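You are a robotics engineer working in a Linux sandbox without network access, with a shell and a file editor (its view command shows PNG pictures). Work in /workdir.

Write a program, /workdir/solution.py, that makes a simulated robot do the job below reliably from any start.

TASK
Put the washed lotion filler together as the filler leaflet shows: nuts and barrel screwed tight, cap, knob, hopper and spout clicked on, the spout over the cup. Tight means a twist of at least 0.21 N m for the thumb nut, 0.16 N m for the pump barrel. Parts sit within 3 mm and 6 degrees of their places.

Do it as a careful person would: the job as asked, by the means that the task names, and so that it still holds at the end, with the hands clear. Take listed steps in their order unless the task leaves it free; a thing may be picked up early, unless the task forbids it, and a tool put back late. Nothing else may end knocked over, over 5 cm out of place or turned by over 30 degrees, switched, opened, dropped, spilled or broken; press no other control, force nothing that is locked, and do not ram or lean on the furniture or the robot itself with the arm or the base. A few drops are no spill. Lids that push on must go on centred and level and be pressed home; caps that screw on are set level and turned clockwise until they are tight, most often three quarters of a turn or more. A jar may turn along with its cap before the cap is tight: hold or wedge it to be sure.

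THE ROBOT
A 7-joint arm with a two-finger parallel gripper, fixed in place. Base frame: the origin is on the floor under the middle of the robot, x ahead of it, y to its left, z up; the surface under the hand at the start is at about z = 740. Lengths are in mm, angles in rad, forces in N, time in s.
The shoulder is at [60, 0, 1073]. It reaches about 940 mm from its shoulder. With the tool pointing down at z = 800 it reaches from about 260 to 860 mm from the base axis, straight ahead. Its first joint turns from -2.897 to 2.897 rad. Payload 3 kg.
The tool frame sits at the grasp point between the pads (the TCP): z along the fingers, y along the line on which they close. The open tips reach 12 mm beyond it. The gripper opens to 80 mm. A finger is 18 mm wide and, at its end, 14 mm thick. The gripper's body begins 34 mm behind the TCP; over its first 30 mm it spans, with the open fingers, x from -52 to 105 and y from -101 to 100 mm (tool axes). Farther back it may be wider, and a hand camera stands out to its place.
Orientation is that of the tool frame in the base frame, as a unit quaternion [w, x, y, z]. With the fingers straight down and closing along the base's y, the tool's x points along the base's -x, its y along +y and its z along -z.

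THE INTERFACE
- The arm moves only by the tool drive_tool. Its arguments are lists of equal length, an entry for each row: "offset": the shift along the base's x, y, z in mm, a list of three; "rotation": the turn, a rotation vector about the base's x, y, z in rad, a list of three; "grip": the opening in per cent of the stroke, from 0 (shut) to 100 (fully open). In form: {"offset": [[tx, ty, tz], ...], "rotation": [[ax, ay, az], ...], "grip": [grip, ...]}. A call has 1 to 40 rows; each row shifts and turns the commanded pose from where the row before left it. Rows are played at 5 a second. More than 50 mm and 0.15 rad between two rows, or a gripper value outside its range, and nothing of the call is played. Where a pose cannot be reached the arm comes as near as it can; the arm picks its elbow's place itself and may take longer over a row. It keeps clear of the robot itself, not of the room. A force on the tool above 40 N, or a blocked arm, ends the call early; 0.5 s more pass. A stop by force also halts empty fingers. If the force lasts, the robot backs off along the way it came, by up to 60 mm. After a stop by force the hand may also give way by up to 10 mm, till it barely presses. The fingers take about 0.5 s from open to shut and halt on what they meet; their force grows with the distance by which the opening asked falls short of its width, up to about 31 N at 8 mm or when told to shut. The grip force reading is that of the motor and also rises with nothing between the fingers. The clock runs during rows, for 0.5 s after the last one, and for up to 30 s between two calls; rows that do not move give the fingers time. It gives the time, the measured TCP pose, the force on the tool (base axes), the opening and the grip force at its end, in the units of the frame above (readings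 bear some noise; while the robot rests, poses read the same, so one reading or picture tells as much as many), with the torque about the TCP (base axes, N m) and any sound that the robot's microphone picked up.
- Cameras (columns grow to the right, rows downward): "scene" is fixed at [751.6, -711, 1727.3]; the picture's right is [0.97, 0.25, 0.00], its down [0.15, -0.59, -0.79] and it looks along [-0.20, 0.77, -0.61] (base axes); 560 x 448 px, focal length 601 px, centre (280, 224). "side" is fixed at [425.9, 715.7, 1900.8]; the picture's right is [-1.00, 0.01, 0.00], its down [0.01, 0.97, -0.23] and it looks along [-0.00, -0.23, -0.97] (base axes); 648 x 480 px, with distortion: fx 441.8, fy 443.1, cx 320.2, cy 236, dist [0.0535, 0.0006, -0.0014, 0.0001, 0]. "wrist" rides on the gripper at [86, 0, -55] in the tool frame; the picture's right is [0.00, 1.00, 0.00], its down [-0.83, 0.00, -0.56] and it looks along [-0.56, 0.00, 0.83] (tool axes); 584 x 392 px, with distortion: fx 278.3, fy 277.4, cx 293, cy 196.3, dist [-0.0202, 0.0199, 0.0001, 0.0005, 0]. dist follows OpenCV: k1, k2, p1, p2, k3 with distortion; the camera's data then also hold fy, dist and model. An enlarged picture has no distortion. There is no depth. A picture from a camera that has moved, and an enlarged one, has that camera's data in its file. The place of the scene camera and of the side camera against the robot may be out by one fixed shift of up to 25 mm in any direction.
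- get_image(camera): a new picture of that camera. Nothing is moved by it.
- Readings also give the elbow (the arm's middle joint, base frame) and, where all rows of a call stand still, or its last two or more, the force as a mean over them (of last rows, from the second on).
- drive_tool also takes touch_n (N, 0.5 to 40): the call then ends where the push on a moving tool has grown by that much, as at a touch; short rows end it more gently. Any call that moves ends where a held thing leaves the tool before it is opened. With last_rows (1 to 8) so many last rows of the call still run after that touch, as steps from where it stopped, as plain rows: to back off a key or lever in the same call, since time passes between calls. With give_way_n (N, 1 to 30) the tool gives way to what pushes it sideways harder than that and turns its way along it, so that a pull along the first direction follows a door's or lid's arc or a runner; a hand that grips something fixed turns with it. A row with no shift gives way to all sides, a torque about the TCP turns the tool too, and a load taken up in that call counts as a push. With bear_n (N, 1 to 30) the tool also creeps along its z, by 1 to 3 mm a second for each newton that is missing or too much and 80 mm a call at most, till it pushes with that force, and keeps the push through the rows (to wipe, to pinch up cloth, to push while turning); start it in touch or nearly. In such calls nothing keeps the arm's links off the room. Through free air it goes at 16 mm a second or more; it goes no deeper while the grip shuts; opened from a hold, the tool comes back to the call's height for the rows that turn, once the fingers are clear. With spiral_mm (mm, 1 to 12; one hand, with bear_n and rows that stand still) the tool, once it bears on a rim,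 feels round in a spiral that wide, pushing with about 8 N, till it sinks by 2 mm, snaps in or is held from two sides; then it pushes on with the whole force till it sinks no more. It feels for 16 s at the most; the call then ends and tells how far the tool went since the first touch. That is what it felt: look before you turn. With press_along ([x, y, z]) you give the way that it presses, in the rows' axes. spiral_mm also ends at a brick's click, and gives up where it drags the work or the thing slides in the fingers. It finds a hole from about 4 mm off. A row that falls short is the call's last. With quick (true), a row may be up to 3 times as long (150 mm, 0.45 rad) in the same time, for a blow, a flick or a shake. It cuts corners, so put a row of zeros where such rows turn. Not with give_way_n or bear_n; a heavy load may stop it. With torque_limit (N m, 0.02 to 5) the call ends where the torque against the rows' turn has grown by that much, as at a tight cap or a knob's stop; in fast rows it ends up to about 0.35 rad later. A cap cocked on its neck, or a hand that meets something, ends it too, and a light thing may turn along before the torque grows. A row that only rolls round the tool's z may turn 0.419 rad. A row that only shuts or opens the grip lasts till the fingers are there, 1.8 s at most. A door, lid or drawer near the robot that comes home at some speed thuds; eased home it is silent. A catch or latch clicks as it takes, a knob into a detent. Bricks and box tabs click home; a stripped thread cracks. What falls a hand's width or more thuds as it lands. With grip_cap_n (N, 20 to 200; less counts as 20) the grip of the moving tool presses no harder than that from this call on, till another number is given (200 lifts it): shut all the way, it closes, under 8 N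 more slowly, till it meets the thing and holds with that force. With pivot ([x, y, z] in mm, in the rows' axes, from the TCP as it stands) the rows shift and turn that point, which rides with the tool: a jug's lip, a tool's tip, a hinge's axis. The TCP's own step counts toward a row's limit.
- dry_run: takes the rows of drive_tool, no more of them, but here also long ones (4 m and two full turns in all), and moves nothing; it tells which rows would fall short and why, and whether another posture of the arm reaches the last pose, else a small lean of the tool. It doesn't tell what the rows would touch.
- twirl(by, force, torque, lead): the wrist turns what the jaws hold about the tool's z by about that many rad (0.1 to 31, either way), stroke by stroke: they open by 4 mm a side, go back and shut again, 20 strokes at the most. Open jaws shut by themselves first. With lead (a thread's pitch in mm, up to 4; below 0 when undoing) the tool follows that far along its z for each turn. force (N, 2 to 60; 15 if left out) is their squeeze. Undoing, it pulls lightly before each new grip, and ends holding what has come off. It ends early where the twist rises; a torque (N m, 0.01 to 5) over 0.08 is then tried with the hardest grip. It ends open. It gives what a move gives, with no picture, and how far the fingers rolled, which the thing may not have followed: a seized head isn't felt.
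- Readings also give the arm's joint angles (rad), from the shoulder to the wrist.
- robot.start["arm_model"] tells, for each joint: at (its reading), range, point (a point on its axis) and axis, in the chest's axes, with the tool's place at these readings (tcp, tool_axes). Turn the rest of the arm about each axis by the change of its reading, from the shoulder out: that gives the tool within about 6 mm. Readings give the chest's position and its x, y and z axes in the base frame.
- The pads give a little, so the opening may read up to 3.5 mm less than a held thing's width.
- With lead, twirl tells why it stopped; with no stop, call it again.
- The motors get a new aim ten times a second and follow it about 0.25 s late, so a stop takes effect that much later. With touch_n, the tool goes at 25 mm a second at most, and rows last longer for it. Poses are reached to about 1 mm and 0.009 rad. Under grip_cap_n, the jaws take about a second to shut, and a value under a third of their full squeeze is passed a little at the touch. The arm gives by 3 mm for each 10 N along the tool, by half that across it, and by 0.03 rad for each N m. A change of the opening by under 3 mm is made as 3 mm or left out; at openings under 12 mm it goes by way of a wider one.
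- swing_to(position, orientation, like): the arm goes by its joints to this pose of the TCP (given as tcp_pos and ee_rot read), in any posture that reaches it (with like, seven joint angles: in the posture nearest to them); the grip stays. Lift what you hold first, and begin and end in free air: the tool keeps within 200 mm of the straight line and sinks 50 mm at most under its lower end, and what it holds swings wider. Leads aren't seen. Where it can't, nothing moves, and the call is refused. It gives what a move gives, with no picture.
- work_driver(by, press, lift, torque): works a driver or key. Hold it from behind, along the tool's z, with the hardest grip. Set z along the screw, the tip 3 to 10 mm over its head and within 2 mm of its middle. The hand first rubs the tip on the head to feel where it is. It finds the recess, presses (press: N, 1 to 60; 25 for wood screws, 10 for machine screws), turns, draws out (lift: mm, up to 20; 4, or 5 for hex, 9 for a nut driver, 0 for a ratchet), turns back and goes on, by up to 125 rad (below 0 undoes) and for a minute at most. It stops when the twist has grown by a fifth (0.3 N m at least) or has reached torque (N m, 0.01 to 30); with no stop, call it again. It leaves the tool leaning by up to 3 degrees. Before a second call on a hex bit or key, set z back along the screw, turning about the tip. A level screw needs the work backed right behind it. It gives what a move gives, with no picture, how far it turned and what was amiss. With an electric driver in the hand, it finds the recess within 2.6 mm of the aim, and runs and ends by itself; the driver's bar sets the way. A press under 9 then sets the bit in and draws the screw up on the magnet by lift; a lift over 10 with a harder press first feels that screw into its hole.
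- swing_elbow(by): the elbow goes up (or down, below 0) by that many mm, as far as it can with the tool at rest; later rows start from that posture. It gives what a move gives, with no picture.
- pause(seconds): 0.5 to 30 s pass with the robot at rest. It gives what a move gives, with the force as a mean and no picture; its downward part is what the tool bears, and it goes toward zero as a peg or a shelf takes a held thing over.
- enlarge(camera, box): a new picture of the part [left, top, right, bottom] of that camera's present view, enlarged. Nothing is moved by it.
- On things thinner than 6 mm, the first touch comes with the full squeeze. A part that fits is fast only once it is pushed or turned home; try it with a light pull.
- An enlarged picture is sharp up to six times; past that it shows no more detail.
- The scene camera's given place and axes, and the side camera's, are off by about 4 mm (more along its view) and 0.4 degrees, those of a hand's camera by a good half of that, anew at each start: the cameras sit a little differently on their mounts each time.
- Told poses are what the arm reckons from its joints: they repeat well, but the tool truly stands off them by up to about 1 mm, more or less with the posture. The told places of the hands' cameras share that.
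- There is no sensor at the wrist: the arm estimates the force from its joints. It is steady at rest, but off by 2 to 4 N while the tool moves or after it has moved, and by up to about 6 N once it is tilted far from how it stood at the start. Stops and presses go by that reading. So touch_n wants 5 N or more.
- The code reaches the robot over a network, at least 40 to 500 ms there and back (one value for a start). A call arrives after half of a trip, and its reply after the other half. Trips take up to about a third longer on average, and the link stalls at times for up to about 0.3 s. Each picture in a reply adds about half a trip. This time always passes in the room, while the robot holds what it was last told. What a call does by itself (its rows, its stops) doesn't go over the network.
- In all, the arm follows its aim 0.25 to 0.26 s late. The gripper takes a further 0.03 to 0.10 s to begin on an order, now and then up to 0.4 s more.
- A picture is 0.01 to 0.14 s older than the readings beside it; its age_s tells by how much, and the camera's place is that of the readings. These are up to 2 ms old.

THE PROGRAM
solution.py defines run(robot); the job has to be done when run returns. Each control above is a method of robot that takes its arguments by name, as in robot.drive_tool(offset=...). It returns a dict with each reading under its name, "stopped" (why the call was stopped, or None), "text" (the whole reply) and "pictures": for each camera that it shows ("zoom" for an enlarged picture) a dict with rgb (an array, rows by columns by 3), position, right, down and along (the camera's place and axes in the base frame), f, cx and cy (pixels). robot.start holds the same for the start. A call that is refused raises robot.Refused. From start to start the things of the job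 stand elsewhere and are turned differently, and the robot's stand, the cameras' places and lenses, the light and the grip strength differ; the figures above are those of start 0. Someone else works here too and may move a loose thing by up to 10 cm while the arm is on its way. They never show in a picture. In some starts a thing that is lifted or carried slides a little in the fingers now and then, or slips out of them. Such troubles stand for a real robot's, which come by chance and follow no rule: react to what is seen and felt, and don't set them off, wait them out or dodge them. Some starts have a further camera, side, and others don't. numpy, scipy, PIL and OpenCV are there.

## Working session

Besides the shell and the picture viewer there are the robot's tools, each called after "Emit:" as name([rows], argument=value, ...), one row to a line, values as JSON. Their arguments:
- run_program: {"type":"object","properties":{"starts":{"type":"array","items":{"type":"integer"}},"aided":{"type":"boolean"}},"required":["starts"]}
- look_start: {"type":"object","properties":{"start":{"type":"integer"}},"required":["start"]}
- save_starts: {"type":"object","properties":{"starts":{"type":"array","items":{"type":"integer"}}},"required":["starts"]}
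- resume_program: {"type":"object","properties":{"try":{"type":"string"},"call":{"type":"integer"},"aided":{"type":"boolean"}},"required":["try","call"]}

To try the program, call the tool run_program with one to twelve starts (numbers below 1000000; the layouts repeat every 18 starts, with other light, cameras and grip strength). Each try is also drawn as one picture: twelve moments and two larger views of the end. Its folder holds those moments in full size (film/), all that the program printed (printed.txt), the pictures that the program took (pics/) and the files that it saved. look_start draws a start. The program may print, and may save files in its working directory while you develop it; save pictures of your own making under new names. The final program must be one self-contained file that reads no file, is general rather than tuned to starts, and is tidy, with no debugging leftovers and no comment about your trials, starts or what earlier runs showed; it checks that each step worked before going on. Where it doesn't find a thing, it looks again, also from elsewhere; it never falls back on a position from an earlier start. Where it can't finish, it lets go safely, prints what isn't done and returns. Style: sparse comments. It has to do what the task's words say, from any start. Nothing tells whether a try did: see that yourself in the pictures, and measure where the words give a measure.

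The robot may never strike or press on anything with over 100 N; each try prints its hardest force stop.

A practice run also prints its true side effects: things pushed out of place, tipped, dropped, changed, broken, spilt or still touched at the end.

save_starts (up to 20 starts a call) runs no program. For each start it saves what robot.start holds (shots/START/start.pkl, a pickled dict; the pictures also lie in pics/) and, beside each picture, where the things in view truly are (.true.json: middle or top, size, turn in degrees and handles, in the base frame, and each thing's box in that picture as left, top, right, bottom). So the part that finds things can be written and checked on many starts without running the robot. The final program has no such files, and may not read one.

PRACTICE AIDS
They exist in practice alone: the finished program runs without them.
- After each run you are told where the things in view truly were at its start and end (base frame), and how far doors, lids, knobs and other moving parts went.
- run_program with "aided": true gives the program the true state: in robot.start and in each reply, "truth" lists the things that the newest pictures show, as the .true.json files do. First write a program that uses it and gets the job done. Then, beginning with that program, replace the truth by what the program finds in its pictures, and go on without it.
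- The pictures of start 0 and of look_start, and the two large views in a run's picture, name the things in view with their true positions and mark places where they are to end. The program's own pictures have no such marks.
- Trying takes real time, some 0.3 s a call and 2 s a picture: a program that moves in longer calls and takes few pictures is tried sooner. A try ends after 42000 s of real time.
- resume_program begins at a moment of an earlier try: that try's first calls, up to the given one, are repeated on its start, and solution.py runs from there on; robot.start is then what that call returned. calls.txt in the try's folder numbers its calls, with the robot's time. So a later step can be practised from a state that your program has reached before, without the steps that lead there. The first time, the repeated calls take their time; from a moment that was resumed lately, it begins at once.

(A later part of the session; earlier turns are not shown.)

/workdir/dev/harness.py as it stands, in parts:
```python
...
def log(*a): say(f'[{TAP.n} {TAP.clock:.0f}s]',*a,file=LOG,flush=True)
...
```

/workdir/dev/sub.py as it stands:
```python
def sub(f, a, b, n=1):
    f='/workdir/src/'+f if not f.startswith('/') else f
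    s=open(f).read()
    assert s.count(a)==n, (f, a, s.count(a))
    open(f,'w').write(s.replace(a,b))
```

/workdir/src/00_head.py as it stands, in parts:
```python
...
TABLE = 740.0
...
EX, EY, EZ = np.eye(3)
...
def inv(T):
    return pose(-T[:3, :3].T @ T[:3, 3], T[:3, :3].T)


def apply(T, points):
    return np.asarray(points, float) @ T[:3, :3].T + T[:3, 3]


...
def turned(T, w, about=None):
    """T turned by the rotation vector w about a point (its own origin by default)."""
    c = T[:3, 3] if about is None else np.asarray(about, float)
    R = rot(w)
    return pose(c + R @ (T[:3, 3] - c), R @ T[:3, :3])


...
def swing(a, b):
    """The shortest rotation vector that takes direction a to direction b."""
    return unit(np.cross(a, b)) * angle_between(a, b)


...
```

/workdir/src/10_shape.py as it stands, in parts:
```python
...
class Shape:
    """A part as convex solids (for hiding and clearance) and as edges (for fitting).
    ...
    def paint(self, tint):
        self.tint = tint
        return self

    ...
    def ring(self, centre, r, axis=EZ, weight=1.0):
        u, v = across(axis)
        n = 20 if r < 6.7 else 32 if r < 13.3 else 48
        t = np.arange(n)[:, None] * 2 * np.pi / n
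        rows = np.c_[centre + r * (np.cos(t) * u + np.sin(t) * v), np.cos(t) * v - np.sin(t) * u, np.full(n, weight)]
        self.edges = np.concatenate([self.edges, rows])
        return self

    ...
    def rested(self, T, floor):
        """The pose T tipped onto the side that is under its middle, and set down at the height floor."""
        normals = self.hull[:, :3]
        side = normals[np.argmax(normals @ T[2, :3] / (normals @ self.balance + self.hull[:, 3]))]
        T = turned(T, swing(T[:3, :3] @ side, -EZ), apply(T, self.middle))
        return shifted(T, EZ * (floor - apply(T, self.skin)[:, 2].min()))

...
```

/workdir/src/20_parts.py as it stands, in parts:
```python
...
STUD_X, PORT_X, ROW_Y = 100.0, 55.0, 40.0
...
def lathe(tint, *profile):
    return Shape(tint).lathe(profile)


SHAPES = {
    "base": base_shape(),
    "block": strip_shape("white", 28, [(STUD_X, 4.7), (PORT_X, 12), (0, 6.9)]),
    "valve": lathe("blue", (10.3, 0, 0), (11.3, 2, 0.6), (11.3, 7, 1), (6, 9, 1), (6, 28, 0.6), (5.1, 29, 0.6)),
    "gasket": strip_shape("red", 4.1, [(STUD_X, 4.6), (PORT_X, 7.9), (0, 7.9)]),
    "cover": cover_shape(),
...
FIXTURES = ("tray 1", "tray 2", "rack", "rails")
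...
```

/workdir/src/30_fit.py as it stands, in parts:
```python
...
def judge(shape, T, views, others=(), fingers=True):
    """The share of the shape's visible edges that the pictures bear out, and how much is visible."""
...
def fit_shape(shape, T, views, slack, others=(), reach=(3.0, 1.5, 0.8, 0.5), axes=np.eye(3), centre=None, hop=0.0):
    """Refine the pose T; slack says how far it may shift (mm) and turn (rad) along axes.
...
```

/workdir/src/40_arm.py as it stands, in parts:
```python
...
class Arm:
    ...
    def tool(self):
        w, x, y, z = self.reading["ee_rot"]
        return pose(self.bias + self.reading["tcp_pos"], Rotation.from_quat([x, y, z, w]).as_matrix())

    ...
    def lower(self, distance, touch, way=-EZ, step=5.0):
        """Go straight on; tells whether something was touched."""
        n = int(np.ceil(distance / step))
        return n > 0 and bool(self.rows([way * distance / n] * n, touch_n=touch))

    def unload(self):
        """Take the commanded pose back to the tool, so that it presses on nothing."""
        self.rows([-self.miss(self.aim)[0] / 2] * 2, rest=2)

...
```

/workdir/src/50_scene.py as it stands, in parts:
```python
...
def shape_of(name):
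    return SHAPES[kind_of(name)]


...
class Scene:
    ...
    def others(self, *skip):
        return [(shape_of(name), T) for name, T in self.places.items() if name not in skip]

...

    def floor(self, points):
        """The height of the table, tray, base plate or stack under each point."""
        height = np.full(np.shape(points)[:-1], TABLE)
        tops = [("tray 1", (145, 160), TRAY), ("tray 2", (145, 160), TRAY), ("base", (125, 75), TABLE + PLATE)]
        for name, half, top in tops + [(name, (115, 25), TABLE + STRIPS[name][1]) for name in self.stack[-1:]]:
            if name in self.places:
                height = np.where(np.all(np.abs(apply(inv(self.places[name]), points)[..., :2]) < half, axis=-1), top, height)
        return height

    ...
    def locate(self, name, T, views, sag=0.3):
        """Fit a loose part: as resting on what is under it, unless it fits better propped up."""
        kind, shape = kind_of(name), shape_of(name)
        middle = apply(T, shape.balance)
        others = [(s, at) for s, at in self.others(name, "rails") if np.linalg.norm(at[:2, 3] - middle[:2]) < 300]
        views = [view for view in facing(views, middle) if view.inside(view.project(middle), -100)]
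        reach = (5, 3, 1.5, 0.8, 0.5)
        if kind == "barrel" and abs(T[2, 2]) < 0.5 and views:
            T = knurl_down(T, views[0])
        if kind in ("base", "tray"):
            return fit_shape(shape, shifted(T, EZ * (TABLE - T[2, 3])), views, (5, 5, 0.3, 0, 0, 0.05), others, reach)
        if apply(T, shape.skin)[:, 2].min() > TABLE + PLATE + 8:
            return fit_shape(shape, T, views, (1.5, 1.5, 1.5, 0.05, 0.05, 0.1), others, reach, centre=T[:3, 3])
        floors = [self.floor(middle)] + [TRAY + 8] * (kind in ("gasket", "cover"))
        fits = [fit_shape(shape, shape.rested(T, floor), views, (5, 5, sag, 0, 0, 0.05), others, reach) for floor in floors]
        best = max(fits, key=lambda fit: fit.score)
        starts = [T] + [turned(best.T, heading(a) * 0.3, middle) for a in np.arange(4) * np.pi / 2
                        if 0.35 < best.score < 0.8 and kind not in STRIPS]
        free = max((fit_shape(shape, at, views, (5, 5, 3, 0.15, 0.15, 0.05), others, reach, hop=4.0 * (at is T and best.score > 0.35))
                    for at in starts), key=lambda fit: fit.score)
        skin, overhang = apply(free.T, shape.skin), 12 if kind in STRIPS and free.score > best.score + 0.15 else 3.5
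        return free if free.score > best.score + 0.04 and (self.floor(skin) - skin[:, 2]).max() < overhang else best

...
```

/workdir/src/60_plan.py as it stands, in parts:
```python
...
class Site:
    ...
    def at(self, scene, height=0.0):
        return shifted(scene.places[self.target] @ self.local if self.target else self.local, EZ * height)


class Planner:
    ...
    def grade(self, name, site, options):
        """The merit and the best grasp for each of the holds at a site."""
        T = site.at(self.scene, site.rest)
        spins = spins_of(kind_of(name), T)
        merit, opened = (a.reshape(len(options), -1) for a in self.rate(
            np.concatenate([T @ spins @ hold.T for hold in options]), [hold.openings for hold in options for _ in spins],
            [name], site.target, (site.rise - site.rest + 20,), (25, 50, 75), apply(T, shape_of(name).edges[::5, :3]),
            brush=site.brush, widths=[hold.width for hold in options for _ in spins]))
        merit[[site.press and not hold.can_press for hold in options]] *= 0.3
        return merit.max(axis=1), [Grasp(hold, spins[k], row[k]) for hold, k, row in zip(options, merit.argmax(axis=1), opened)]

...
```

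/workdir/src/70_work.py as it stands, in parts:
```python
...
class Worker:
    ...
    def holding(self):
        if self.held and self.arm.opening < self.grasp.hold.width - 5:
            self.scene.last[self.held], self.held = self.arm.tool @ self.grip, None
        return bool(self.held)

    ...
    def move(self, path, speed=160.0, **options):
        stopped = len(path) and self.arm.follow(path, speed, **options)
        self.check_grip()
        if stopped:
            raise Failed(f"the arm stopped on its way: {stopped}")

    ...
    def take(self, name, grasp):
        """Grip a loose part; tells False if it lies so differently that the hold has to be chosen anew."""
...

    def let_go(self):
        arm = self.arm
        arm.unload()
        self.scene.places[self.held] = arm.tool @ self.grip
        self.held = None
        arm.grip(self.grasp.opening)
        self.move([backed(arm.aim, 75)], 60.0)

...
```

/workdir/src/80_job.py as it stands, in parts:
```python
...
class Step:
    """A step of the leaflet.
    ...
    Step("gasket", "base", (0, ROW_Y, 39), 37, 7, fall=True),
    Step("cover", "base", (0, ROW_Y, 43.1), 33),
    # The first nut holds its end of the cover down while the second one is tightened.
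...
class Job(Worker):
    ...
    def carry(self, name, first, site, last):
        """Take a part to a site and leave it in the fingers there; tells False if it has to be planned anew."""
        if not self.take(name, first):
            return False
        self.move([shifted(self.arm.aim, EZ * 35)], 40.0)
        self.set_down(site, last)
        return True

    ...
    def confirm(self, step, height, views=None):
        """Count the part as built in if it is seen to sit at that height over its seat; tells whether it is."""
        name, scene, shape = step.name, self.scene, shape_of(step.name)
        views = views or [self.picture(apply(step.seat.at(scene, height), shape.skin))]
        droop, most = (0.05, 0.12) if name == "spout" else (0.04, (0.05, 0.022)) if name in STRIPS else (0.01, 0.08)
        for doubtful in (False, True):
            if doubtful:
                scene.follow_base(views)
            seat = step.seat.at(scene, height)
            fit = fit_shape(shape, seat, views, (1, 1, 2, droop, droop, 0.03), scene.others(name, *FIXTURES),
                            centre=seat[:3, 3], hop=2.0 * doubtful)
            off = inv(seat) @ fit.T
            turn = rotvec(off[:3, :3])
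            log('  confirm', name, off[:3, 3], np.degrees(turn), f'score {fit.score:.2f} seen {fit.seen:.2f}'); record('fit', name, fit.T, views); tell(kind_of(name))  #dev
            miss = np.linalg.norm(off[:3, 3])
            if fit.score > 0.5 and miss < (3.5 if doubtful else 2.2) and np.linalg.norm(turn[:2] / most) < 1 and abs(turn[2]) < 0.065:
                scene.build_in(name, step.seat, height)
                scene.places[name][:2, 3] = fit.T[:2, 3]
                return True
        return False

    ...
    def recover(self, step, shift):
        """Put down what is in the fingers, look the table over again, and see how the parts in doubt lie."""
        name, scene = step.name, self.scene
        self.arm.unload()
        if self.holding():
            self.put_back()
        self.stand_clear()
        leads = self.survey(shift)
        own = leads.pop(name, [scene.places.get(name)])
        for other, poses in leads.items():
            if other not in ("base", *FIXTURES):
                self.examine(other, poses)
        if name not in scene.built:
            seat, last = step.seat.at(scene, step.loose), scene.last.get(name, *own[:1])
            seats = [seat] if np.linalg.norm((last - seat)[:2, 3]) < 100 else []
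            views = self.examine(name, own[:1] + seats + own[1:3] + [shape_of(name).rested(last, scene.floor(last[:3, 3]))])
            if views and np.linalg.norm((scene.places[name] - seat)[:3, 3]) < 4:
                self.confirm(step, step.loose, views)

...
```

```bash
cd /workdir; cat src/10_shape.py src/20_parts.py; grep -n "def judge" -A22 src/30_fit.py
```

```text
# ---------------------------------------------------------------- shapes

SIDES = 20


class Shape:
    """A part as convex solids (for hiding and clearance) and as edges (for fitting).

    An edge of negative weight is the bright streak by which a polished tube shows from afar.
    From close by that streak can pass for an outline, so fits start from each of the turns.
    """

    def __init__(self, tint="grey"):
        self.tint, self.tints, self.bore, self.turns = tint, [], 0.0, (0.0,)
        self.faces = np.zeros((0, SIDES + 2, 4))
        self.skin = np.zeros((0, 3))
        self.edges = np.zeros((0, 7))
        self.limbs = []

    def paint(self, tint):
        self.tint = tint
        return self

    def _solid(self, normals, through, skin):
        self.tints.append(self.tint)
        planes = np.c_[normals, -np.sum(normals * through, axis=1)]
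        self.faces = np.concatenate([self.faces, np.resize(planes, (1, SIDES + 2, 4))])
        self.skin = np.concatenate([self.skin, skin])
        return self

    def line(self, a, b, weight=1.0, step=3.0):
        a, b = np.asarray(a, float), np.asarray(b, float)
        n = int(np.clip(np.linalg.norm(b - a) / step + 0.37, 3, 36))
        t = (np.arange(n)[:, None] + 0.5) / n
        rows = np.c_[a + t * (b - a), np.tile(unit(b - a), (n, 1)), np.full(n, weight)]
        self.edges = np.concatenate([self.edges, rows])
        return self

    def ring(self, centre, r, axis=EZ, weight=1.0):
        u, v = across(axis)
        n = 20 if r < 6.7 else 32 if r < 13.3 else 48
        t = np.arange(n)[:, None] * 2 * np.pi / n
        rows = np.c_[centre + r * (np.cos(t) * u + np.sin(t) * v), np.cos(t) * v - np.sin(t) * u, np.full(n, weight)]
        self.edges = np.concatenate([self.edges, rows])
        return self

    def outline(self, corners, weight=1.0):
        for a, b in zip(corners, corners[1:] + corners[:1]):
            self.line(a, b, weight)
        return self

    def cone(self, a, b, ra, rb, weight=1.0):
        a, b = np.asarray(a, float), np.asarray(b, float)
        axis, length = unit(b - a), np.linalg.norm(b - a)
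        u, v = across(axis)
        t = np.arange(SIDES)[:, None] * 2 * np.pi / SIDES
        out = np.cos(t) * u + np.sin(t) * v
        normals = np.vstack([unit(out * length + axis * (ra - rb)), -axis, axis])
        through = np.vstack([a + out * ra * np.cos(np.pi / SIDES), a, b])
        skin = [a + s * (b - a) + out[::1 if ra + rb > 13 else 2] * (ra + s * (rb - ra))
                for s in np.linspace(0, 1, int(length / 7) + 2)]
        if weight and length > 2.2:
            self.limbs.append((a, b, ra, rb, weight))
        return self._solid(normals, through, np.vstack(skin + [a, b]))

    def box(self, low, high, T=np.eye(4), weight=0.0):
        low, high = np.asarray(low, float), np.asarray(high, float)
        axes = [np.linspace(a, b, int((b - a) / 8) + 2) for a, b in zip(low, high)]
        grid = np.stack(np.meshgrid(*axes, indexing="ij"), -1).reshape(-1, 3)
        grid = grid[np.any((grid == low) | (grid == high), axis=1)]
        if weight:
            corners = [(low[0], low[1]), (high[0], low[1]), (high[0], high[1]), (low[0], high[1])]
            self.outline([(x, y, high[2]) for x, y in corners], weight)
            self.outline([(x, y, low[2]) for x, y in corners], weight * 0.3)
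            if high[2] - low[2] > 12:
                for x, y in corners:
                    self.line((x, y, low[2]), (x, y, high[2]), weight)
        normals = np.vstack([-np.eye(3), np.eye(3)]) @ T[:3, :3].T
        return self._solid(normals, apply(T, [low] * 3 + [high] * 3), apply(T, grid))

    def lathe(self, profile, at=(0, 0), limbs=1.0):
        """A body of revolution from rows of (radius, height, weight of the ring there)."""
        for (r0, z0, _), (r1, z1, _) in zip(profile, profile[1:]):
            if z1 > z0:
                self.cone((*at, z0), (*at, z1), r0, r1, limbs)
        for r, z, weight in profile:
            if weight:
                self.ring(np.array([*at, z]), r, weight=weight)
        return self

    def add(self, other, offset):
        self.faces = np.concatenate([self.faces, other.faces - np.eye(4)[3] * (other.faces[..., :3] @ offset)[..., None]])
        self.skin = np.concatenate([self.skin, other.skin + offset])
        self.edges = np.concatenate([self.edges, other.edges + np.r_[offset, np.zeros(4)]])
        self.limbs += [(a + offset, b + offset, *rest) for a, b, *rest in other.limbs]
        return self

    def contour(self, eye):
        """Edge points, tangents and weights, with the outlines of round sides seen from eye."""
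        sides = Shape()
        for a, b, ra, rb, weight in self.limbs:
            axis, length = unit(b - a), np.linalg.norm(b - a)
            h = (eye - a) @ axis
            out = eye - a - h * axis
            c = (ra + (rb - ra) * h / length) / max(np.linalg.norm(out), 1e-6)
            if abs(c) < 0.98:
                out = unit(out)
                side = np.sqrt(1 - c * c) * np.cross(axis, out)
                streak = weight < 0 and np.linalg.norm(eye - a) > 260
                for d in (c * out + side, c * out - side):
                    sides.line(a + ra * d, b + rb * d, weight if weight > 0 else 0.2 if streak else 0.7, step=2.0)
                if streak:
                    sides.line(a + ra * out, b + rb * out, weight, step=2.0)
        return np.concatenate([self.edges, sides.edges])

    def crossings(self, points, eye, grow=-0.25):
        """For each solid, the share of each point's way to eye at which it leaves the solid, or 0."""
        shares = np.zeros((len(self.faces), len(points)))
        for k, planes in enumerate(self.faces):
            at = points @ planes[:, :3].T + planes[:, 3] - grow
            end = planes[:, :3] @ eye + planes[:, 3] - grow
            t = at / np.where(at == end, 1e-9, at - end)
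            enter = np.where(at > 0, np.where(end > 0, 2.0, t), 0.0).max(axis=1)
            leave = np.where((at <= 0) & (end > 0), t, 1.0).min(axis=1)
            shares[k] = leave * (enter < leave)
        return shares

    def hides(self, points, eye, grow=-0.25):
        return self.crossings(points, eye, grow).any(axis=0)

    def hull(self):
        return ConvexHull(self.skin).equations

    def middle(self):
        return (self.skin.min(axis=0) + self.skin.max(axis=0)) / 2

    def balance(self):
        return self.skin.mean(axis=0)

    def rested(self, T, floor):
        """The pose T tipped onto the side that is under its middle, and set down at the height floor."""
        normals = self.hull[:, :3]
        side = normals[np.argmax(normals @ T[2, :3] / (normals @ self.balance + self.hull[:, 3]))]
        T = turned(T, swing(T[:3, :3] @ side, -EZ), apply(T, self.middle))
        return shifted(T, EZ * (floor - apply(T, self.skin)[:, 2].min()))

    def distance(self, points):
        """A lower bound on each point's distance from the shape, below zero inside it."""
        flat = self.faces.reshape(-1, 4).astype(np.float32)
        d = flat[:, :3] @ np.asarray(points, np.float32).T + flat[:, 3:]
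        return d.reshape(len(self.faces), SIDES + 2, -1).max(axis=1).min(axis=0)

# ---------------------------------------------------------------- the parts (mm; origin under the middle, z up)

STUD_X, PORT_X, ROW_Y = 100.0, 55.0, 40.0
RING = np.array([55.0, -35.0])
PLATE = 11.0


def base_shape():
    s = Shape("white").box([-125, -75, 0], [125, 75, 9.4])
    s.outline([(-124.4, -74.4, 9.7), (124.4, -74.4, 9.7), (124.4, 74.4, 9.7), (-124.4, 74.4, 9.7)], 0.4)
    s.outline([(-100, -60, 11.1), (0, -60, 11.1), (0, -30, 11.1), (-100, -30, 11.1)])
    for x in (-STUD_X, STUD_X):
        s.lathe([(4, 10, 0), (4, 73.5, 0.3), (2.75, 75, 0.6)], (x, ROW_Y))
    for r, z, weight in ((26.4, 15.3, 0.7), (27.2, 16.6, 0.7), (30.5, 16.6, 0.7)):
        s.ring(np.array([*RING, z]), r, weight=weight)
    s.skin = np.vstack([s.skin, s.edges[-48:, :3]])
    return s


def strip_shape(tint, height, holes):
    s = Shape(tint).box([-115, -25, 0], [115, 25, height], weight=1.0)
    for x, r in holes:
        for side in {x, -x}:
            s.ring(np.array([side, 0, height]), r)
    return s


def cover_shape():
    s = strip_shape("white", 10.4, [(STUD_X, 4.6)])
    for tint, x, r, top in (("green", -PORT_X, 12, 22.5), ("grey", 0, 14.1, 22.5), ("gold", PORT_X, 8, 26.5)):
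        s.paint(tint).lathe([(r, 10.4, 0.5), (r, top - 1.2, 0.3), (r - 1, top, 0.3), (3.7, top, 1)], (x, 0))
    return s


def barrel_shape():
    s = Shape().lathe([(18.7, 0, 1), (18.7, 16, 0)])
    s.bore = 16.3
    s.paint("cream").lathe([(19, 16, 1), (19, 94.3, 0.7), (15.7, 95, 0.3), (14.4, 93.8, 0.5)])
    for z in range(28, 79, 10):
        s.ring(EZ * z, 19.05, weight=0.4)
    return s.ring(np.zeros(3), 15.2, weight=0.5)


def spout_shape():
    s = Shape("brass").lathe([(12, 0, 1), (12, 30.1, 1), (4.8, 34.6, 0.3)], limbs=1.5)
    s.balance, s.turns = np.array([0, -14, 25.0]), (0.0, -0.05, 0.05, -0.11, 0.11)
    s.ring(np.zeros(3), 8.6, weight=0.4).paint("grey")
    quarter = np.linspace(0, np.pi / 2, 4)
    path = [(0, 0, 34.6)] + [(0, 12.5 * (np.cos(t) - 1), 49.6 + 12.5 * np.sin(t)) for t in quarter]
    path += [(0, -62.5 - 12.5 * np.sin(t), 49.6 + 12.5 * np.cos(t)) for t in quarter] + [(0, -75, 36)]
    for a, b in zip(path, path[1:]):
        s.cone(a, b, 4.5, 4.5, -1.5)
    return s.ring(np.array([0, -75, 36.0]), 4.5)


def tray_shape():
    s = Shape().box([-142, -157, -2], [142, 157, 3])
    s.skin = s.skin[:0]
    for side in (1, -1):
        T = pose(R=np.diag([side, side, 1.0]))
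        s.box([142, -160, 8.5], [145, 160, 9], T).box([-145, 157, 8.5], [145, 160, 9], T)
        for x, y in ((144.6, 159.5), (141.7, 156.6)):
            s.line((side * x, -148, 9.3), (side * x, 148, 9.3)).line((-133, side * y, 9.3), (133, side * y, 9.3))
    return s


def rack_shape():
    """The pegs and the piston's socket on one of the trays."""
    s = Shape()
    for at, r, top in (((92, 114), 7.5, 19), ((-92, 110), 11, 18), ((0, 10), 17, 13)):
        s.lathe([(r, 5, 0), (r, top, 1)], at)
    return s


def lathe(tint, *profile):
    return Shape(tint).lathe(profile)


SHAPES = {
    "base": base_shape(),
    "block": strip_shape("white", 28, [(STUD_X, 4.7), (PORT_X, 12), (0, 6.9)]),
    "valve": lathe("blue", (10.3, 0, 0), (11.3, 2, 0.6), (11.3, 7, 1), (6, 9, 1), (6, 28, 0.6), (5.1, 29, 0.6)),
    "gasket": strip_shape("red", 4.1, [(STUD_X, 4.6), (PORT_X, 7.9), (0, 7.9)]),
    "cover": cover_shape(),
    "nut": lathe("black", (10, 0, 0), (10, 5, 0), (14.7, 5.3, 0.3), (14.7, 16, 0.3), (14.25, 17, 0.8), (4.4, 17, 1.5)),
    "barrel": barrel_shape(),
    "piston": lathe("grey", (14, 0, 0.3), (14, 18.7, 1), (5, 18.7, 0.3), (5, 133.8, 0.5), (3.8, 135, 1)),
    "cap": lathe("black", (20.1, 0, 0.7), (22.5, 0, 1), (22.5, 17, 0.6), (21.6, 18, 0.6), (5.75, 18, 1.5)),
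    "collar": lathe("gold", (12, 0, 1), (12, 16.1, 1), (6.35, 16.1, 1)),
    "knob": lathe("red", (10, 0, 0.2), (10, 11.4, 0), (16, 11.4, 1), (16, 23.4, 1), (13.25, 27, 1)),
    "cup": lathe("grey", (25.5, 0, 1), (25.9, 22, 1), (23.8, 22, 1)),
    "spout": spout_shape(),
    "hopper": lathe("green", (16, 0, 1), (16, 16, 0)).paint("grey").lathe([(16, 16, 1), (29, 42, 0), (29, 110, 0.4), (27.8, 110, 1.6)]),
    "lid": lathe("green", (27, 0, 0), (27, 7, 0), (29.5, 7, 0.5), (29.5, 10.3, 1), (9, 14, 0.6), (9, 29, 0.6), (8, 30, 0.6)),
    "tray": tray_shape(),
    "rack": rack_shape(),
    "rails": Shape().box([-88, -82, 5], [-76, 82, 13]).box([76, -82, 5], [88, 82, 13]),
}
# The parts that go over both studs, with the heights of their undersides and tops in the stack.
STRIPS = {"block": (PLATE, 39), "gasket": (39, 43.1), "cover": (43.1, 53.5)}
FIXTURES = ("tray 1", "tray 2", "rack", "rails")
# How many turns about its axis leave a part looking the same; the round ones are tried in 24.
SYMMETRY = {**dict.fromkeys(SHAPES, 24), "base": 1, "cover": 1, "spout": 1, "block": 2, "gasket": 2, "tray": 2}

# The hand in tool axes: low corner, high corner, pitch about the box's middle.
HAND = [((-21, -102, -52), (21, 102, -35), 0), ((-25, -103, -70), (25, 103, -52), 0),
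        ((-29, -103, -88), (29, 103, -70), 0), ((-32, -103, -127), (32, 103, -88), 0),
        ((-44, -44, -165), (44, 44, -102), 0), ((-32, -105, -150), (32, 105, -100), 0),
        ((-53, -17, -89), (-25, 17, -46), 0), ((81, -13, -79), (107, 13, -53), -0.6),
        ((27, -6, -87), (93, 6, -75), -0.44)]
FINGER = [((-9, 0, -7), (9, 14.5, 12)), ((-10.5, 7, -13), (10.5, 19, -5)),
          ((-10.5, 10, -22), (10.5, 25, -13)), ((-10.5, 1, -40), (10.5, 27, -22))]


@functools.lru_cache(None)
def finger_shape(opening):
    s = Shape()
    for side in (1, -1):
        for low, high in FINGER:
            s.box(low, high, pose([0, side * opening / 2, 0], np.diag([side, side, 1.0])))
    return s


def pad_shape(opening):
    """The edges of the finger pads that the wrist camera sees."""
    s = Shape()
    for side in (1, -1):
        for a, b in (((8.5, 9.4, -5.8), (8.5, 9.4, 7.7)), ((8.5, 3, 8.7), (8.5, 12, 8.7)),
                     ((-8.5, 3, -6.8), (-8.5, 7, -6.8)), ((7.5, 8.05, -6.8), (-7.5, 8.05, -6.8))):
            s.line(*(np.array([x, side * (opening / 2 + y), z + 1.3]) for x, y, z in (a, b)), step=0.7)
    return s

151:def judge(shape, T, views, others=(), fingers=True):
152-    """The share of the shape's visible edges that the pictures bear out, and how much is visible."""
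153-    hit = count = total = 0.0
154-    for view in views:
155-        trace = Trace(view, shape, T, others, fingers)
156-        total += trace.total
157-        if len(trace.points):
158-            width = max(0.45 * trace.scale, 1.45)
159-            trace.search(2 * width)
160-            near = np.exp(-0.5 * (trace.found / width) ** 2) * np.minimum(trace.trust / 0.55, 1.0)
161-            hit += near.max(axis=1) @ trace.weight
162-            count += trace.weight.sum()
163-    return Fit(T, hit / max(count, 12.0), count / max(total, 1e-6))
164-
165-
166-def fit_shape(shape, T, views, slack, others=(), reach=(3.0, 1.5, 0.8, 0.5), axes=np.eye(3), centre=None, hop=0.0):
167-    """Refine the pose T; slack says how far it may shift (mm) and turn (rad) along axes.
168-
169-    A poor fit is begun anew from a hop to each side.
170-    """
171-    centre = apply(T, shape.edges[:, :3].mean(axis=0)) if centre is None else centre
172-
173-    def refine(T, x=np.zeros(6), reach=reach):
```

```bash
cd /workdir; cp -r src old/src_057; grep -n "STEP\|== " runs/057_start150/log.txt | tail -6; awk -F'[][ ]+' '/spout/ {f=1} f' runs/057_start150/log.txt | grep -v "trim\|^\S* *\S* *travel" | cut -c1-220 | sed -n 1,70p
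```

```text
332:[479 1405s] == mark collar cpu 59
351:[504 1458s] == mark knob cpu 61
373:[540 1526s] == mark cup cpu 64
397:[572 1607s] == mark spout cpu 67
509:[738 1995s] == mark hopper cpu 120
530:[776 2080s] == mark lid cpu 122
[572 1607s] == mark spout cpu 67
[572 1607s] plan spout merit 0.05 via cover [531.75 268.2  796.05] z[  0.   0. 100.] yaw-173.0 (array([-4.86,  0.49, 22.49]), 0.95, [12.0, 12.0], [0.18, 0.34, 0.18])
[577 1625s]   sight spout [ 592.41 -194.97  756.4 ] z[ 2.24 99.97  0.  ] yaw178.7 moved [ 0.57  0.2  -0.5 ] score 0.89 seen 0.94
[579 1629s]   sight spout [ 592.45 -194.96  756.5 ] z[ 2.24 99.97  0.  ] yaw178.7 moved [0.04 0.   0.11] score 0.87 seen 0.89
[582 1636s]   gripped spout 23.2 41.0 off [ 0.16 -0.58 -0.14] [-1.34  0.13  0.22]
[584 1639s]   in hand spout [ 0.17 -0.07  0.04] [-0.17  0.33 -0.08] score 0.92 seen 0.55
[588 1648s]   target cover [ 27. -26.  20.] [-2. 72. 50.] moved [-0.83  0.97 -0.46] yaw 37.04 score 0.83 seen 0.27
[592 1659s]   in hand spout [ 0.21 -0.03 -0.08] [ 0.01  0.32 -0.18] score 0.91 seen 0.55
[595 1666s]   sink gap -0.12 off [-0.81  0.04] [-1.5  1.  -1.2]
[601 1683s] plan spout merit 0.08 seat (array([  0.  , -49.4 ,  59.16]), 0.2, [12.0, 12.0], [0.08])
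[603 1688s]   sight spout [530.74 268.3  794.35] z[-1.3   7.26 99.73] yaw-172.9 moved [ 0.43 -0.6  -0.22] score 0.90 seen 1.00
[605 1692s]   sight spout [530.82 268.19 793.98] z[-1.43  7.92 99.68] yaw-172.9 moved [ 0.08 -0.11 -0.38] score 0.89 seen 1.00
[610 1702s]   gripped spout 8.2 41.9 off [0.35 0.04 0.16] [-1.95 -1.18  0.94]
[611 1704s]    > drive_tool {} | ft_force: [0.0, -1.1, 0.6] opening: 4.0 stopped in row 5: the force on the tool passed its limit at 40 N (the readings are from after the stop); the commanded pose is now the measured one
[611 1704s] !! spout: the arm stopped on its way: stopped in row 5: the force on the tool passed its limit at 40 N (the readings are from after the stop); the commanded pose is now the measured one
[638 1749s]   base 0.59 -> 0.75 [-1.02 -1.68 -0.01] 0.07
[638 1749s]   tray [561.94 524.72 740.12] z[  0.   0. 100.] yaw96.8 0.98
[638 1749s]   tray [552.48 -96.19 740.29] z[  0.   0. 100.] yaw-90.0 0.88
[638 1749s] survey: stray ['spout'] missing [] spout [530.6  269.8  793.45] z[ -0.14  -0.14 100.  ] yaw-171.0
[647 1780s]    identify 0.08:0.88 0.08:0.88 1.51:0.25 0.08:0.88 0.06:0.35 0.22:0.38 1.64:0.30
[647 1780s]   examine spout [530.6  269.8  793.45] 3 views: [530.87 268.68 793.94] z[-1.7   7.86 99.68] yaw-170.9 score 0.88 seen 0.92
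[647 1780s]    truth spout [525.0, 306.0, 826.0] [788.0, 864.0] yaw -171.0 tilt 5 
[647 1780s]   confirm spout [0.64 0.57 0.08] [-4.14  1.7  -0.87] score 0.65 seen 0.67
[647 1780s]    truth spout [525.0, 306.0, 826.0] [788.0, 864.0] yaw -171.0 tilt 5 
[651 1824s]    > drive_tool {'touch_n': 12} | ft_force: [-0.7, -0.1, 2.8] opening: 12.0 stopped in row 6: the force on the tool changed by as much as was asked; the commanded pose now lies on the row's line, as far along
[651 1824s] !! spout: the arm stopped on its way: stopped in row 6: the force on the tool changed by as much as was asked; the commanded pose now lies on the row's line, as far along as the tool got
[678 1871s]   base 0.80 -> 0.80 [ 0.05  0.27 -0.14] 0.02
[678 1871s]   tray [561.61 524.76 740.1 ] z[  0.   0. 100.] yaw96.8 0.94
[678 1871s]   tray [552.51 -96.25 740.3 ] z[  0.   0. 100.] yaw-89.9 0.87
[678 1871s] survey: stray [] missing []
[681 1885s]    > drive_tool {'touch_n': 12} | ft_force: [0.0, -0.2, 2.3] opening: 12.4 stopped in row 7: the force on the tool changed by as much as was asked; the commanded pose now lies on the row's line, as far along 
[681 1885s] !! spout: the arm stopped on its way: stopped in row 7: the force on the tool changed by as much as was asked; the commanded pose now lies on the row's line, as far along as the tool got
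[708 1931s]   base 0.80 -> 0.81 [-0.01  0.26 -0.11] -0.03
[708 1931s]   tray [561.82 524.57 740.08] z[  0.   0. 100.] yaw96.8 0.94
[708 1931s]   tray [552.31 -96.04 740.25] z[  0.   0. 100.] yaw-90.0 0.86
[708 1931s] survey: stray [] missing []
[711 1948s]    > drive_tool {'touch_n': 12} | ft_force: [-2.4, -3.3, 2.0] opening: 11.8 heard: snap stopped in row 7: the force on the tool changed by as much as was asked; the commanded pose now lies on the row's line, 
[711 1948s] !! spout: the arm stopped on its way: stopped in row 7: the force on the tool changed by as much as was asked; the commanded pose now lies on the row's line, as far along as the tool got
[738 1995s]   base 0.82 -> 0.82 [ 0.08  0.07 -0.07] 0.02
[738 1995s]   tray [561.83 524.63 740.13] z[  0.   0. 100.] yaw96.8 0.95
[738 1995s]   tray [552.6  -96.12 740.28] z[  0.   0. 100.] yaw-89.9 0.89
[738 1995s] survey: stray [] missing []
[738 1995s] == mark hopper cpu 120
[738 1995s] plan hopper merit 0.69 seat (array([  0.  ,   0.  , 103.55]), 0.2, [12.0, 12.0], [0.69])
[741 2008s]   sight hopper [457.32 511.66 744.08] z[  0.  -0. 100.] yaw45.1 moved [-0.24  0.63 -0.92] score 0.93 seen 1.00
[743 2012s]   sight hopper [457.25 511.72 744.19] z[  0.  -0. 100.] yaw45.1 moved [-0.07  0.07  0.11] score 0.92 seen 1.00
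[748 2022s]   gripped hopper 58.0 40.6 off [ 0.6   0.17 -0.06] [-0.28 -1.55 -0.23]
[750 2024s]   in hand hopper [ 0.01 -0.   -0.08] [-0.29  0.33 -0.06] score 0.97 seen 0.99
[757 2045s]   target cover [  5. -38.  50.] [-57.  44.  20.] moved [ 0.79  1.17 -1.06] yaw 37.11 score 0.94 seen 0.22
[761 2056s]   in hand hopper [-0.14  0.01  0.07] [-0.16 -0.18 -0.03] score 0.92 seen 0.99
[764 2062s]    > drive_tool {'touch_n': 7} | ft_force: [-0.2, -1.9, 1.0] opening: 58.0 stopped in row 5: the force on the tool changed by as much as was asked; the commanded pose now lies on the row's line, as far along 
[764 2062s]   sink gap -0.48 off [-0.21  0.19] [-0.2 -1.9  1. ]
[771 2073s]    > drive_tool {} | ft_force: [-1.5, -1.4, 14.2] mean force: [-1.96, -1.57, 14.58] opening: 58.0 heard: snap
[771 2073s]   pressed 1.4 [-1.79  0.41 13.88] snap
[776 2080s]   confirm hopper [-0.15 -0.04 -0.74] [-0.14 -0.12  0.  ] score 0.95 seen 0.98
[776 2080s] == mark lid cpu 122
[776 2080s] plan lid merit 1.00 seat (array([ 0.,  0., 28.]), 0.0, [12.0, 12.0], [1.0])
[780 2097s]   sight lid [558.14  -6.2  744.23] z[  0.   0. 100.] yaw-110.3 moved [ 0.43  1.14 -0.77] score 0.85 seen 1.00
[782 2100s]   sight lid [558.22  -6.1  744.24] z[  0.   0. 100.] yaw-110.3 moved [0.08 0.11 0.01] score 0.83 seen 1.00
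[785 2107s]   gripped lid 16.6 40.9 off [-0.07  0.24  0.06] [ 0.13 -1.14 -0.11]
[787 2110s]   in hand lid [-0.15  0.03 -0.49] [-0.12 -0.24 -0.  ] score 0.83 seen 0.67
[793 2120s]   target hopper [  41. -102.   50.] [-41. 102.  50.] moved [-0.56  0.41 -0.24] yaw 37.11 score 0.93 seen 0.84
[797 2128s]   in hand lid [ 0.13 -0.07 -0.02] [-0.05 -1.34 -0.  ] score 0.84 seen 0.67
[801 2136s]    > drive_tool {'touch_n': 7} | ft_force: [0.3, -2.2, -0.1] opening: 16.8 stopped in row 5: the force on the tool changed by as much as was asked; the commanded pose now lies on the row's line, as far along 
[801 2136s]   sink gap 0.23 off [-0.59 -0.45] [ 0.3 -2.2 -0.1]
[807 2145s]   pressed 0.3 [ 0.05 -1.58 13.85] 
[812 2153s]   confirm lid [-1.05 -0.12 -0.3 ] [0.09 0.18 0.  ] score 0.85 seen 0.99
[812 2153s]    truth lid [442.0, 202.0, 911.0] [896.0, 926.0] yaw -62.0 tilt 0 
```

```bash
cd /workdir; cat > /tmp/e.py <<'EOF'
exec(open('/workdir/dev/sub.py').read())
# 1
sub('20_parts.py','''def spout_shape():
    s = Shape("brass").lathe([(12, 0, 1), (12, 30.1, 1), (4.8, 34.6, 0.3)], limbs=1.5)
    s.balance, s.turns = np.array([0, -14, 25.0]), (0.0, -0.05, 0.05, -0.11, 0.11)
    s.ring(np.zeros(3), 8.6, weight=0.4).paint("grey")
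    quarter''','''def with_tube(s):
    quarter''')
sub('20_parts.py','''    return s.ring(np.array([0, -75, 36.0]), 4.5)
''','''    return s.ring(np.array([0, -75, 36.0]), 4.5)


def spout_shape():
    s = Shape("brass").lathe([(12, 0, 1), (12, 30.1, 1), (4.8, 34.6, 0.3)], limbs=1.5)
    s.balance, s.turns = np.array([0, -14, 25.0]), (0.0, -0.05, 0.05, -0.11, 0.11)
    return with_tube(s.ring(np.zeros(3), 8.6, weight=0.4).paint("grey"))
''')
sub('20_parts.py','''    "spout": spout_shape(),
''','''    "spout": spout_shape(),
    "tube": with_tube(Shape()),
''')
sub('80_job.py','''            seat = step.seat.at(scene, height)
            fit = fit_shape(shape, seat, views, (1, 1, 2, droop, droop, 0.03), scene.others(name, *FIXTURES),
                            centre=seat[:3, 3], hop=2.0 * doubtful)
''','''            seat, others = step.seat.at(scene, height), scene.others(name, *FIXTURES)
            fit = fit_shape(shape, seat, views, (1, 1, 2, droop, droop, 0.03), others, centre=seat[:3, 3], hop=2.0 * doubtful)
            if name == "spout":
                fit.score = min(fit.score, judge(SHAPES["tube"], fit.T, views, others).score + 0.05)
''')
sub('80_job.py','''            if views and np.linalg.norm((scene.places[name] - seat)[:3, 3]) < 4:''',
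 '''            if views and np.linalg.norm(apply(scene.places[name] - seat, [0 * EZ, shape.middle / 2]), axis=1).max() < 4:''')
sub('80_job.py','''        name, scene = step.name, self.scene
        self.arm.unload()
''','''        name, scene, shape = step.name, self.scene, shape_of(step.name)
        if name == "spout":
            scene.built.pop(name, None)
        self.arm.unload()
''')
sub('80_job.py','[shape_of(name).rested(last, scene.floor(last[:3, 3]))]','[shape.rested(last, scene.floor(last[:3, 3]))]')
# 3
sub('80_job.py','''        if not self.take(name, first):
            return False
        self.move(''','''        on_port = name == "spout" and self.scene.places[name][2, 3] > TABLE + 50 and self.arm.clicks < self.clicks_due
        if not self.take(name, first) or (on_port and not first.hold.can_press and not self.ease_off()):
            return False
        self.move(''')
sub('70_work.py','''    def let_go(self):
''','''    def ease_off(self):
        """Lift the spout off its port by the tube; tells False, with the spout left there, if it jams."""
        arm, start, place = self.arm, self.arm.aim, self.origin[0]
        self.move([turned(start, swing(place[:3, 2], EZ), apply(place, EZ * 8))], 10.0)
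        if arm.lower(18, 15, EZ, step=1.5):
            log('!! jammed', arm.tool[:3, 3] - start[:3, 3], arm.force)  #dev
            self.move([start], 25.0)
            self.planner.shunned.append(start)
            self.let_go()
        return self.holding()

    def let_go(self):
''')
# 4
sub('80_job.py','Step("cover", "base", (0, ROW_Y, 43.1), 33),','Step("cover", "base", (0, ROW_Y, 43.1), 33, 1.5, fall=True),')
# 5
sub('60_plan.py','for hold in options]] *= 0.3','for hold in options]] *= 0.17')
# 6
sub('50_scene.py','''    def floor(self, points):
        """The height of the table, tray, base plate or stack under each point."""''','''    def floor(self, points, inset=0.0):
        """The height of the table, tray, base plate or stack under each point."""''')
sub('50_scene.py','''                height = np.where(np.all(np.abs(apply(inv(self.places[name]), points)[..., :2]) < half, axis=-1), top, height)''',
'''                within = np.abs(apply(inv(self.places[name]), points)[..., :2]) + inset < half
                height = np.where(within.all(axis=-1), top, height)''')
sub('50_scene.py','(self.floor(skin) - skin[:, 2]).max() < overhang','(self.floor(skin, 4) - skin[:, 2]).max() < overhang')
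EOF
python3 /tmp/e.py; grep -n "def apply" -A4 src/00_head.py; grep -n "def swing" -A6 src/00_head.py; grep -n "SHAPES" src/35_find.py src/30_fit.py; grep -h "plan spout" runs/057*/log.txt | cut -c1-200; grep -h -B3 -A3 "passed its limit" runs/05[0-7]*/log.txt | cut -c1-170 | head -60
```

```text
54:def apply(T, points):
55-    return np.asarray(points, float) @ T[:3, :3].T + T[:3, 3]
56-
57-
58-def shifted(T, d):
93:def swing(a, b):
94-    """The shortest rotation vector that takes direction a to direction b."""
95-    return unit(np.cross(a, b)) * angle_between(a, b)
96-
97-
98-def across(axis):
99-    u = unit(np.cross(axis, EX if abs(axis[0]) < 0.9 else EY))
src/35_find.py:46:        shape = SHAPES[kind]
[621 1609s] plan spout merit 0.03 via None [519.61 210.5  757.01] z[  -0. -100.   -0.] yaw-0.0 (array([-5.97,  0.6 , 19.  ]), 1.57, [12.0, 12.0], [0.87, 0.18, 0.23, 0.18])
[625 1623s] !! replan spout 0.99 -> 0.10
[629 1631s] plan spout merit 0.03 via None [498.46 222.83 757.01] z[ 50.  -86.6  -0. ] yaw30.0 (array([ -6.86, -30.61,  62.1 ]), 1.57, [12.0, 12.0], [0.25, 0.18, 0.08])
[632 1642s] !! replan spout 0.87 -> 0.00
[633 1644s] plan spout merit 0.03 via None [519.61 210.5  757.01] z[  -0. -100.   -0.] yaw-0.0 (array([-5.97,  0.6 , 19.  ]), 1.57, [12.0, 12.0], [0.45, 0.18, 0.23, 0.18])
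[635 1652s] !! replan spout 0.25 -> 0.05
[639 1660s] plan spout merit 0.03 via None [ 59.48 635.01 756.96] z[100.  -0.  -0.] yaw90.0 (array([ -6.86, -30.61,  62.1 ]), 1.57, [12.0, 12.0], [0.25, 0.18, 0.08])
[644 1674s] !! replan spout 0.76 -> 0.00
[645 1678s] plan spout merit 0.03 via None [ 59.48 635.01 756.96] z[100.  -0.  -0.] yaw90.0 (array([-7.96,  0.8 , 19.01]), 1.57, [12.0, 12.0], [0.24, 0.18, 0.08])
[694 1804s] plan spout merit 0.04 via None [ 48.78 624.36 756.91] z[100.  -0.  -0.] yaw90.0 (array([ -6.86, -30.61,  62.1 ]), 1.57, [12.0, 12.0], [0.25, 0.21, 0.31, 0.22])
[699 1818s] !! replan spout 0.87 -> 0.00
[700 1822s] plan spout merit 0.01 via None [605.54 135.35 757.02] z[-50.  -86.6  -0. ] yaw-30.0 (array([-7.96,  0.8 , 19.01]), 1.57, [12.0, 12.0], [0.01, 0.2, 0.31, 0.22])
[704 1834s] !! replan spout 0.00 -> 0.00
[708 1843s] plan spout merit 0.00 seat None
[744 1935s] plan spout merit 0.03 via None [ 48.84 624.51 757.01] z[100.  -0.  -0.] yaw90.0 (array([ -6.86, -30.61,  62.1 ]), 1.57, [12.0, 12.0], [0.25, 0.19, 0.31, 0.22])
[769 1997s] plan spout merit 0.05 via cover [443.68 447.65 796.94] z[  0.   0. 100.] yaw97.1 (array([-4.86,  0.49, 22.49]), 0.95, [12.0, 12.0], [0.19, 0.31, 0.22])
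[795 2057s] plan spout merit 0.08 via cover [447.13 447.18 795.91] z[  0.   0. 100.] yaw-22.9 (array([ -0.  , -31.4 ,  59.16]), 0.2, [12.0, 12.0], [0.3, 0.18])
[825 2119s] plan spout merit 0.18 seat (array([ 4.36,  0.44, 23.09]), 0.82, [12.0, 12.0], [0.18])
[715 1853s] plan spout merit 0.07 via None [ 444.85 -173.92  757.04] z[  -0. -100.   -0.] yaw-0.0 (array([  6.86, -18.61,  62.1 ]), 1.57, [12.0, 12.0], [0.26, 0.14])
[739 1900s] plan spout merit 0.14 seat (array([ 4.36,  0.44, 23.09]), 0.82, [12.0, 12.0], [0.14])
[743 1908s] !! replan spout 0.24 -> 0.06
[746 1915s] plan spout merit 0.13 seat (array([ 4.36,  0.44, 23.09]), 0.82, [12.0, 12.0], [0.13])
[572 1607s] plan spout merit 0.05 via cover [531.75 268.2  796.05] z[  0.   0. 100.] yaw-173.0 (array([-4.86,  0.49, 22.49]), 0.95, [12.0, 12.0], [0.18, 0.34, 0.18])
[601 1683s] plan spout merit 0.08 seat (array([  0.  , -49.4 ,  59.16]), 0.2, [12.0, 12.0], [0.08])
[545 1320s] plan spout merit 0.05 via cover [434.09 496.85 795.33] z[  0.   0. 100.] yaw97.7 (array([-4.36,  0.44, 23.09]), 0.82, [12.0, 12.0], [0.26, 0.31, 0.18])
[576 1383s] plan spout merit 0.08 seat (array([  0.  , -49.4 ,  59.16]), 0.2, [12.0, 12.0], [0.08])
[664 1578s] plan spout merit 0.16 seat (array([ 3.94,  0.39, 23.51]), 0.72, [12.0, 12.0], [0.16])
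[526 1406s] plan spout merit 0.03 via None [503.75 302.19 757.16] z[ 50.  -86.6  -0. ] yaw30.0 (array([ -6.86, -18.61,  62.1 ]), 1.57, [12.0, 12.0], [0.27, 0.2, 0.08])
[549 1460s] plan spout merit 0.05 via cover [310.06 539.51 797.26] z[  0.   0. 100.] yaw-145.2 (array([-4.36,  0.44, 23.09]), 0.82, [12.0, 12.0], [0.2, 0.08])
[551 1465s] !! replan spout 0.28 -> 0.03
[552 1468s] plan spout merit 0.04 via cover [310.06 539.51 797.26] z[  0.   0. 100.] yaw-145.2 (array([-5.82,  0.58, 24.46]), 0.82, [12.0, 12.0], [0.11, 0.08])
[581 1534s] plan spout merit 0.08 seat (array([  0.  , -49.03,  59.26]), 0.33, [12.0, 12.0], [0.08])
[675 1726s] plan spout merit 0.03 via None [554.79 271.41 757.01] z[100.  -0.  -0.] yaw90.0 (array([-7.96, -0.8 , 19.01]), 1.57, [12.0, 12.0], [0.34, 0.1, 0.07])
[679 1743s] !! replan spout 0.79 -> 0.08
[680 1745s] plan spout merit 0.03 via None [554.79 271.41 757.01] z[100.  -0.  -0.] yaw90.0 (array([-7.96, -0.8 , 19.01]), 1.57, [12.0, 12.0], [0.27, 0.1, 0.07])
[699 1781s] plan spout merit 0.04 via cover [370.84 419.55 796.2 ] z[  0.   0. 100.] yaw14.6 (array([-5.32,  0.53, 21.72]), 1.1, [12.0, 12.0], [0.1, 0.07])
[730 1853s] plan spout merit 0.07 seat (array([  0.  , -49.03,  59.26]), 0.33, [12.0, 12.0], [0.07])
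[602 1486s] plan spout merit 0.04 via None [479.05 177.74 757.01] z[100.  -0.  -0.] yaw90.0 (array([-5.97,  0.6 , 19.  ]), 1.57, [12.0, 12.0], [0.87, 0.2, 0.23, 0.3])
[626 1534s] plan spout merit 0.05 via cover [398.53 473.03 796.47] z[  0.   0. 100.] yaw128.5 (array([-4.36,  0.44, 23.09]), 0.82, [12.0, 12.0], [0.21, 0.23, 0.3])
[628 1540s] !! replan spout 0.38 -> 0.05
[629 1541s] plan spout merit 0.05 via cover [398.53 473.03 796.47] z[  0.   0. 100.] yaw128.5 (array([-4.36,  0.44, 23.09]), 0.82, [12.0, 12.0], [0.15, 0.23, 0.3])
[660 1596s] plan spout merit 0.09 via cover [399.29 473.48 796.35] z[  0.   0. 100.] yaw-51.5 (array([  0.  , -49.03,  59.26]), 0.33, [12.0, 12.0], [0.25, 0.3])
[686 1642s] plan spout merit 0.28 seat (array([ 3.21,  2.31, 23.51]), 0.72, [12.0, 12.0], [0.28])
[650 1718s] plan spout merit 0.04 via cover [631.49  55.73 794.98] z[  0.   0. 100.] yaw-122.6 (array([ 4.36,  0.44, 23.09]), 0.82, [12.0, 12.0], [0.09, 0.13])
[654 1735s] !! replan spout 0.47 -> 0.00
[658 1744s] plan spout merit 0.04 via None [ 417.15 -177.97  757.16] z[ 86.6 -50.   -0. ] yaw60.0 (array([ 5.97,  0.6 , 19.  ]), 1.57, [12.0, 12.0], [0.76, 0.13, 0.13])
[683 1802s] plan spout merit 0.05 via cover [631.49  55.73 794.98] z[  0.   0. 100.] yaw-122.6 (array([ 3.94,  0.39, 23.51]), 0.72, [12.0, 12.0], [0.12, 0.13])
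[711 1861s] plan spout merit 0.14 seat (array([ 3.56,  2.56, 23.09]), 0.82, [12.0, 12.0], [0.14])
[613 1468s] plan spout merit 0.23 seat (array([ 4.36, -0.44, 23.09]), 0.82, [12.0, 12.0], [0.23])
[571 1462s] plan spout merit 0.02 via None [684.8  230.99 756.92] z[-100.    0.   -0.] yaw-90.0 (array([-5.97,  0.6 , 19.  ]), 1.57, [12.0, 12.0], [0.87, 0.04, 0.19, 0.07])
[592 1508s] plan spout merit 0.02 via cover [334.39 562.22 794.97] z[  0.   0. 100.] yaw-16.8 (array([-7.09,  0.71, 22.63]), 1.1, [12.0, 12.0], [0.04, 0.19, 0.07])
[622 1576s] plan spout merit 0.04 via cover [334.18 562.24 794.86] z[  0.   0. 100.] yaw-46.8 (array([-4.36, -0.44, 23.09]), 0.82, [12.0, 12.0], [0.2, 0.07])
[654 1639s] plan spout merit 0.08 seat (array([  0.  , -49.4 ,  59.16]), 0.2, [12.0, 12.0], [0.08])
[670 1709s] plan spout merit 0.22 seat (array([ 4.36, -0.44, 23.09]), 0.82, [12.0, 12.0], [0.22])
[561 1357s] plan spout merit 0.01 via None [484.02 409.25 756.84] z[100.  -0.  -0.] yaw90.0 (array([-5.97,  0.6 , 19.  ]), 1.57, [12.0, 12.0], [0.85, 0.03, 0.09, 0.05])
[589 1426s] plan spout merit 0.01 via cover [416.72  25.38 795.3 ] z[  0.   0. 100.] yaw-28.4 (array([-5.32,  0.53, 21.72]), 1.1, [12.0, 12.0], [0.03, 0.09, 0.05])
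[658 1585s] plan spout merit 0.01 via None [518.12 361.1  756.79] z[-86.6 -50.   -0. ] yaw-60.0 (array([-5.97,  0.6 , 19.  ]), 1.57, [12.0, 12.0], [0.89, 0.04, 0.06, 0.03])
[676 1622s] plan spout merit 0.01 via cover [416.81  27.56 795.91] z[  0.   0. 100.] yaw-58.3 (array([-5.32,  0.53, 21.72]), 1.1, [12.0, 4.5], [0.04, 0.06, 0.11, 0.05])
[698 1667s] plan spout merit 0.02 via cover [416.57  26.13 794.31] z[  0.   0. 100.] yaw-148.3 (array([ -0. , -50. ,  59.1]), 0.0, [12.0, 12.0], [0.06, 0.11, 0.05])
[726 1729s] plan spout merit 0.03 via cover [416.15  25.33 796.01] z[  0.   0. 100.] yaw-178.3 (array([  0.  , -29.85,  60.01]), 0.8, [12.0, 12.0], [0.11, 0.05])
[754 1790s] plan spout merit 0.05 seat (array([  0.  , -48.67,  59.41]), 0.46, [12.0, 12.0], [0.05])
[607 1696s]   trim [-0.86 -0.08 -0.01] [-0.39  4.4  -1.27]
[608 1698s]   trim [-0.67 -0.21  0.03] [ 0.32 -6.72  1.93]
[610 1702s]   gripped spout 8.2 41.9 off [0.35 0.04 0.16] [-1.95 -1.18  0.94]
[611 1704s]    > drive_tool {} | ft_force: [0.0, -1.1, 0.6] opening: 4.0 stopped in row 5: the force on the tool passed its limit at 40 N (the readings are from after the
[611 1704s] !! spout: the arm stopped on its way: stopped in row 5: the force on the tool passed its limit at 40 N (the readings are from after the stop); the commanded p
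[614 1710s] travel [ 477.    293.37 1080.  ] tops [ 904. 1080.] miss [0.67 0.84] astray 2
[615 1716s] travel [-114.61  649.97 1100.  ] tops [1080. 1100.] miss [1.   0.74] astray 50
[617 1719s] travel [  36.63  658.98 1100.  ] tops [1100. 1100.] miss [0.67 0.52] astray 41
--
[213 378s]   trim [-0.21 -0.55  0.  ] [ 1.83 -1.8   0.86]
[214 379s]   trim [ 0.39 -0.25  0.  ] [-2.67  2.62  0.85]
[216 384s]   sink gap -1.13 off [-0.19  0.38] [ 0.5 -0.9  3.5]
[217 386s]    > drive_tool {} | ft_force: [0.5, -1.1, -1.6] mean force: [0.1, -1.12, 3.73] opening: 27.7 stopped in row 4: the force on the tool passed its limit at 46 N 
[220 390s]   confirm cover [ 0.52  1.07 -1.19] [-0.32  0.12 -0.05] score 0.85 seen 0.79
[220 390s]    truth cover [326.0, 483.0, 796.0] [783.0, 809.0] yaw -44.0 tilt 0 
[220 390s] == mark nut 1 cpu 48
```

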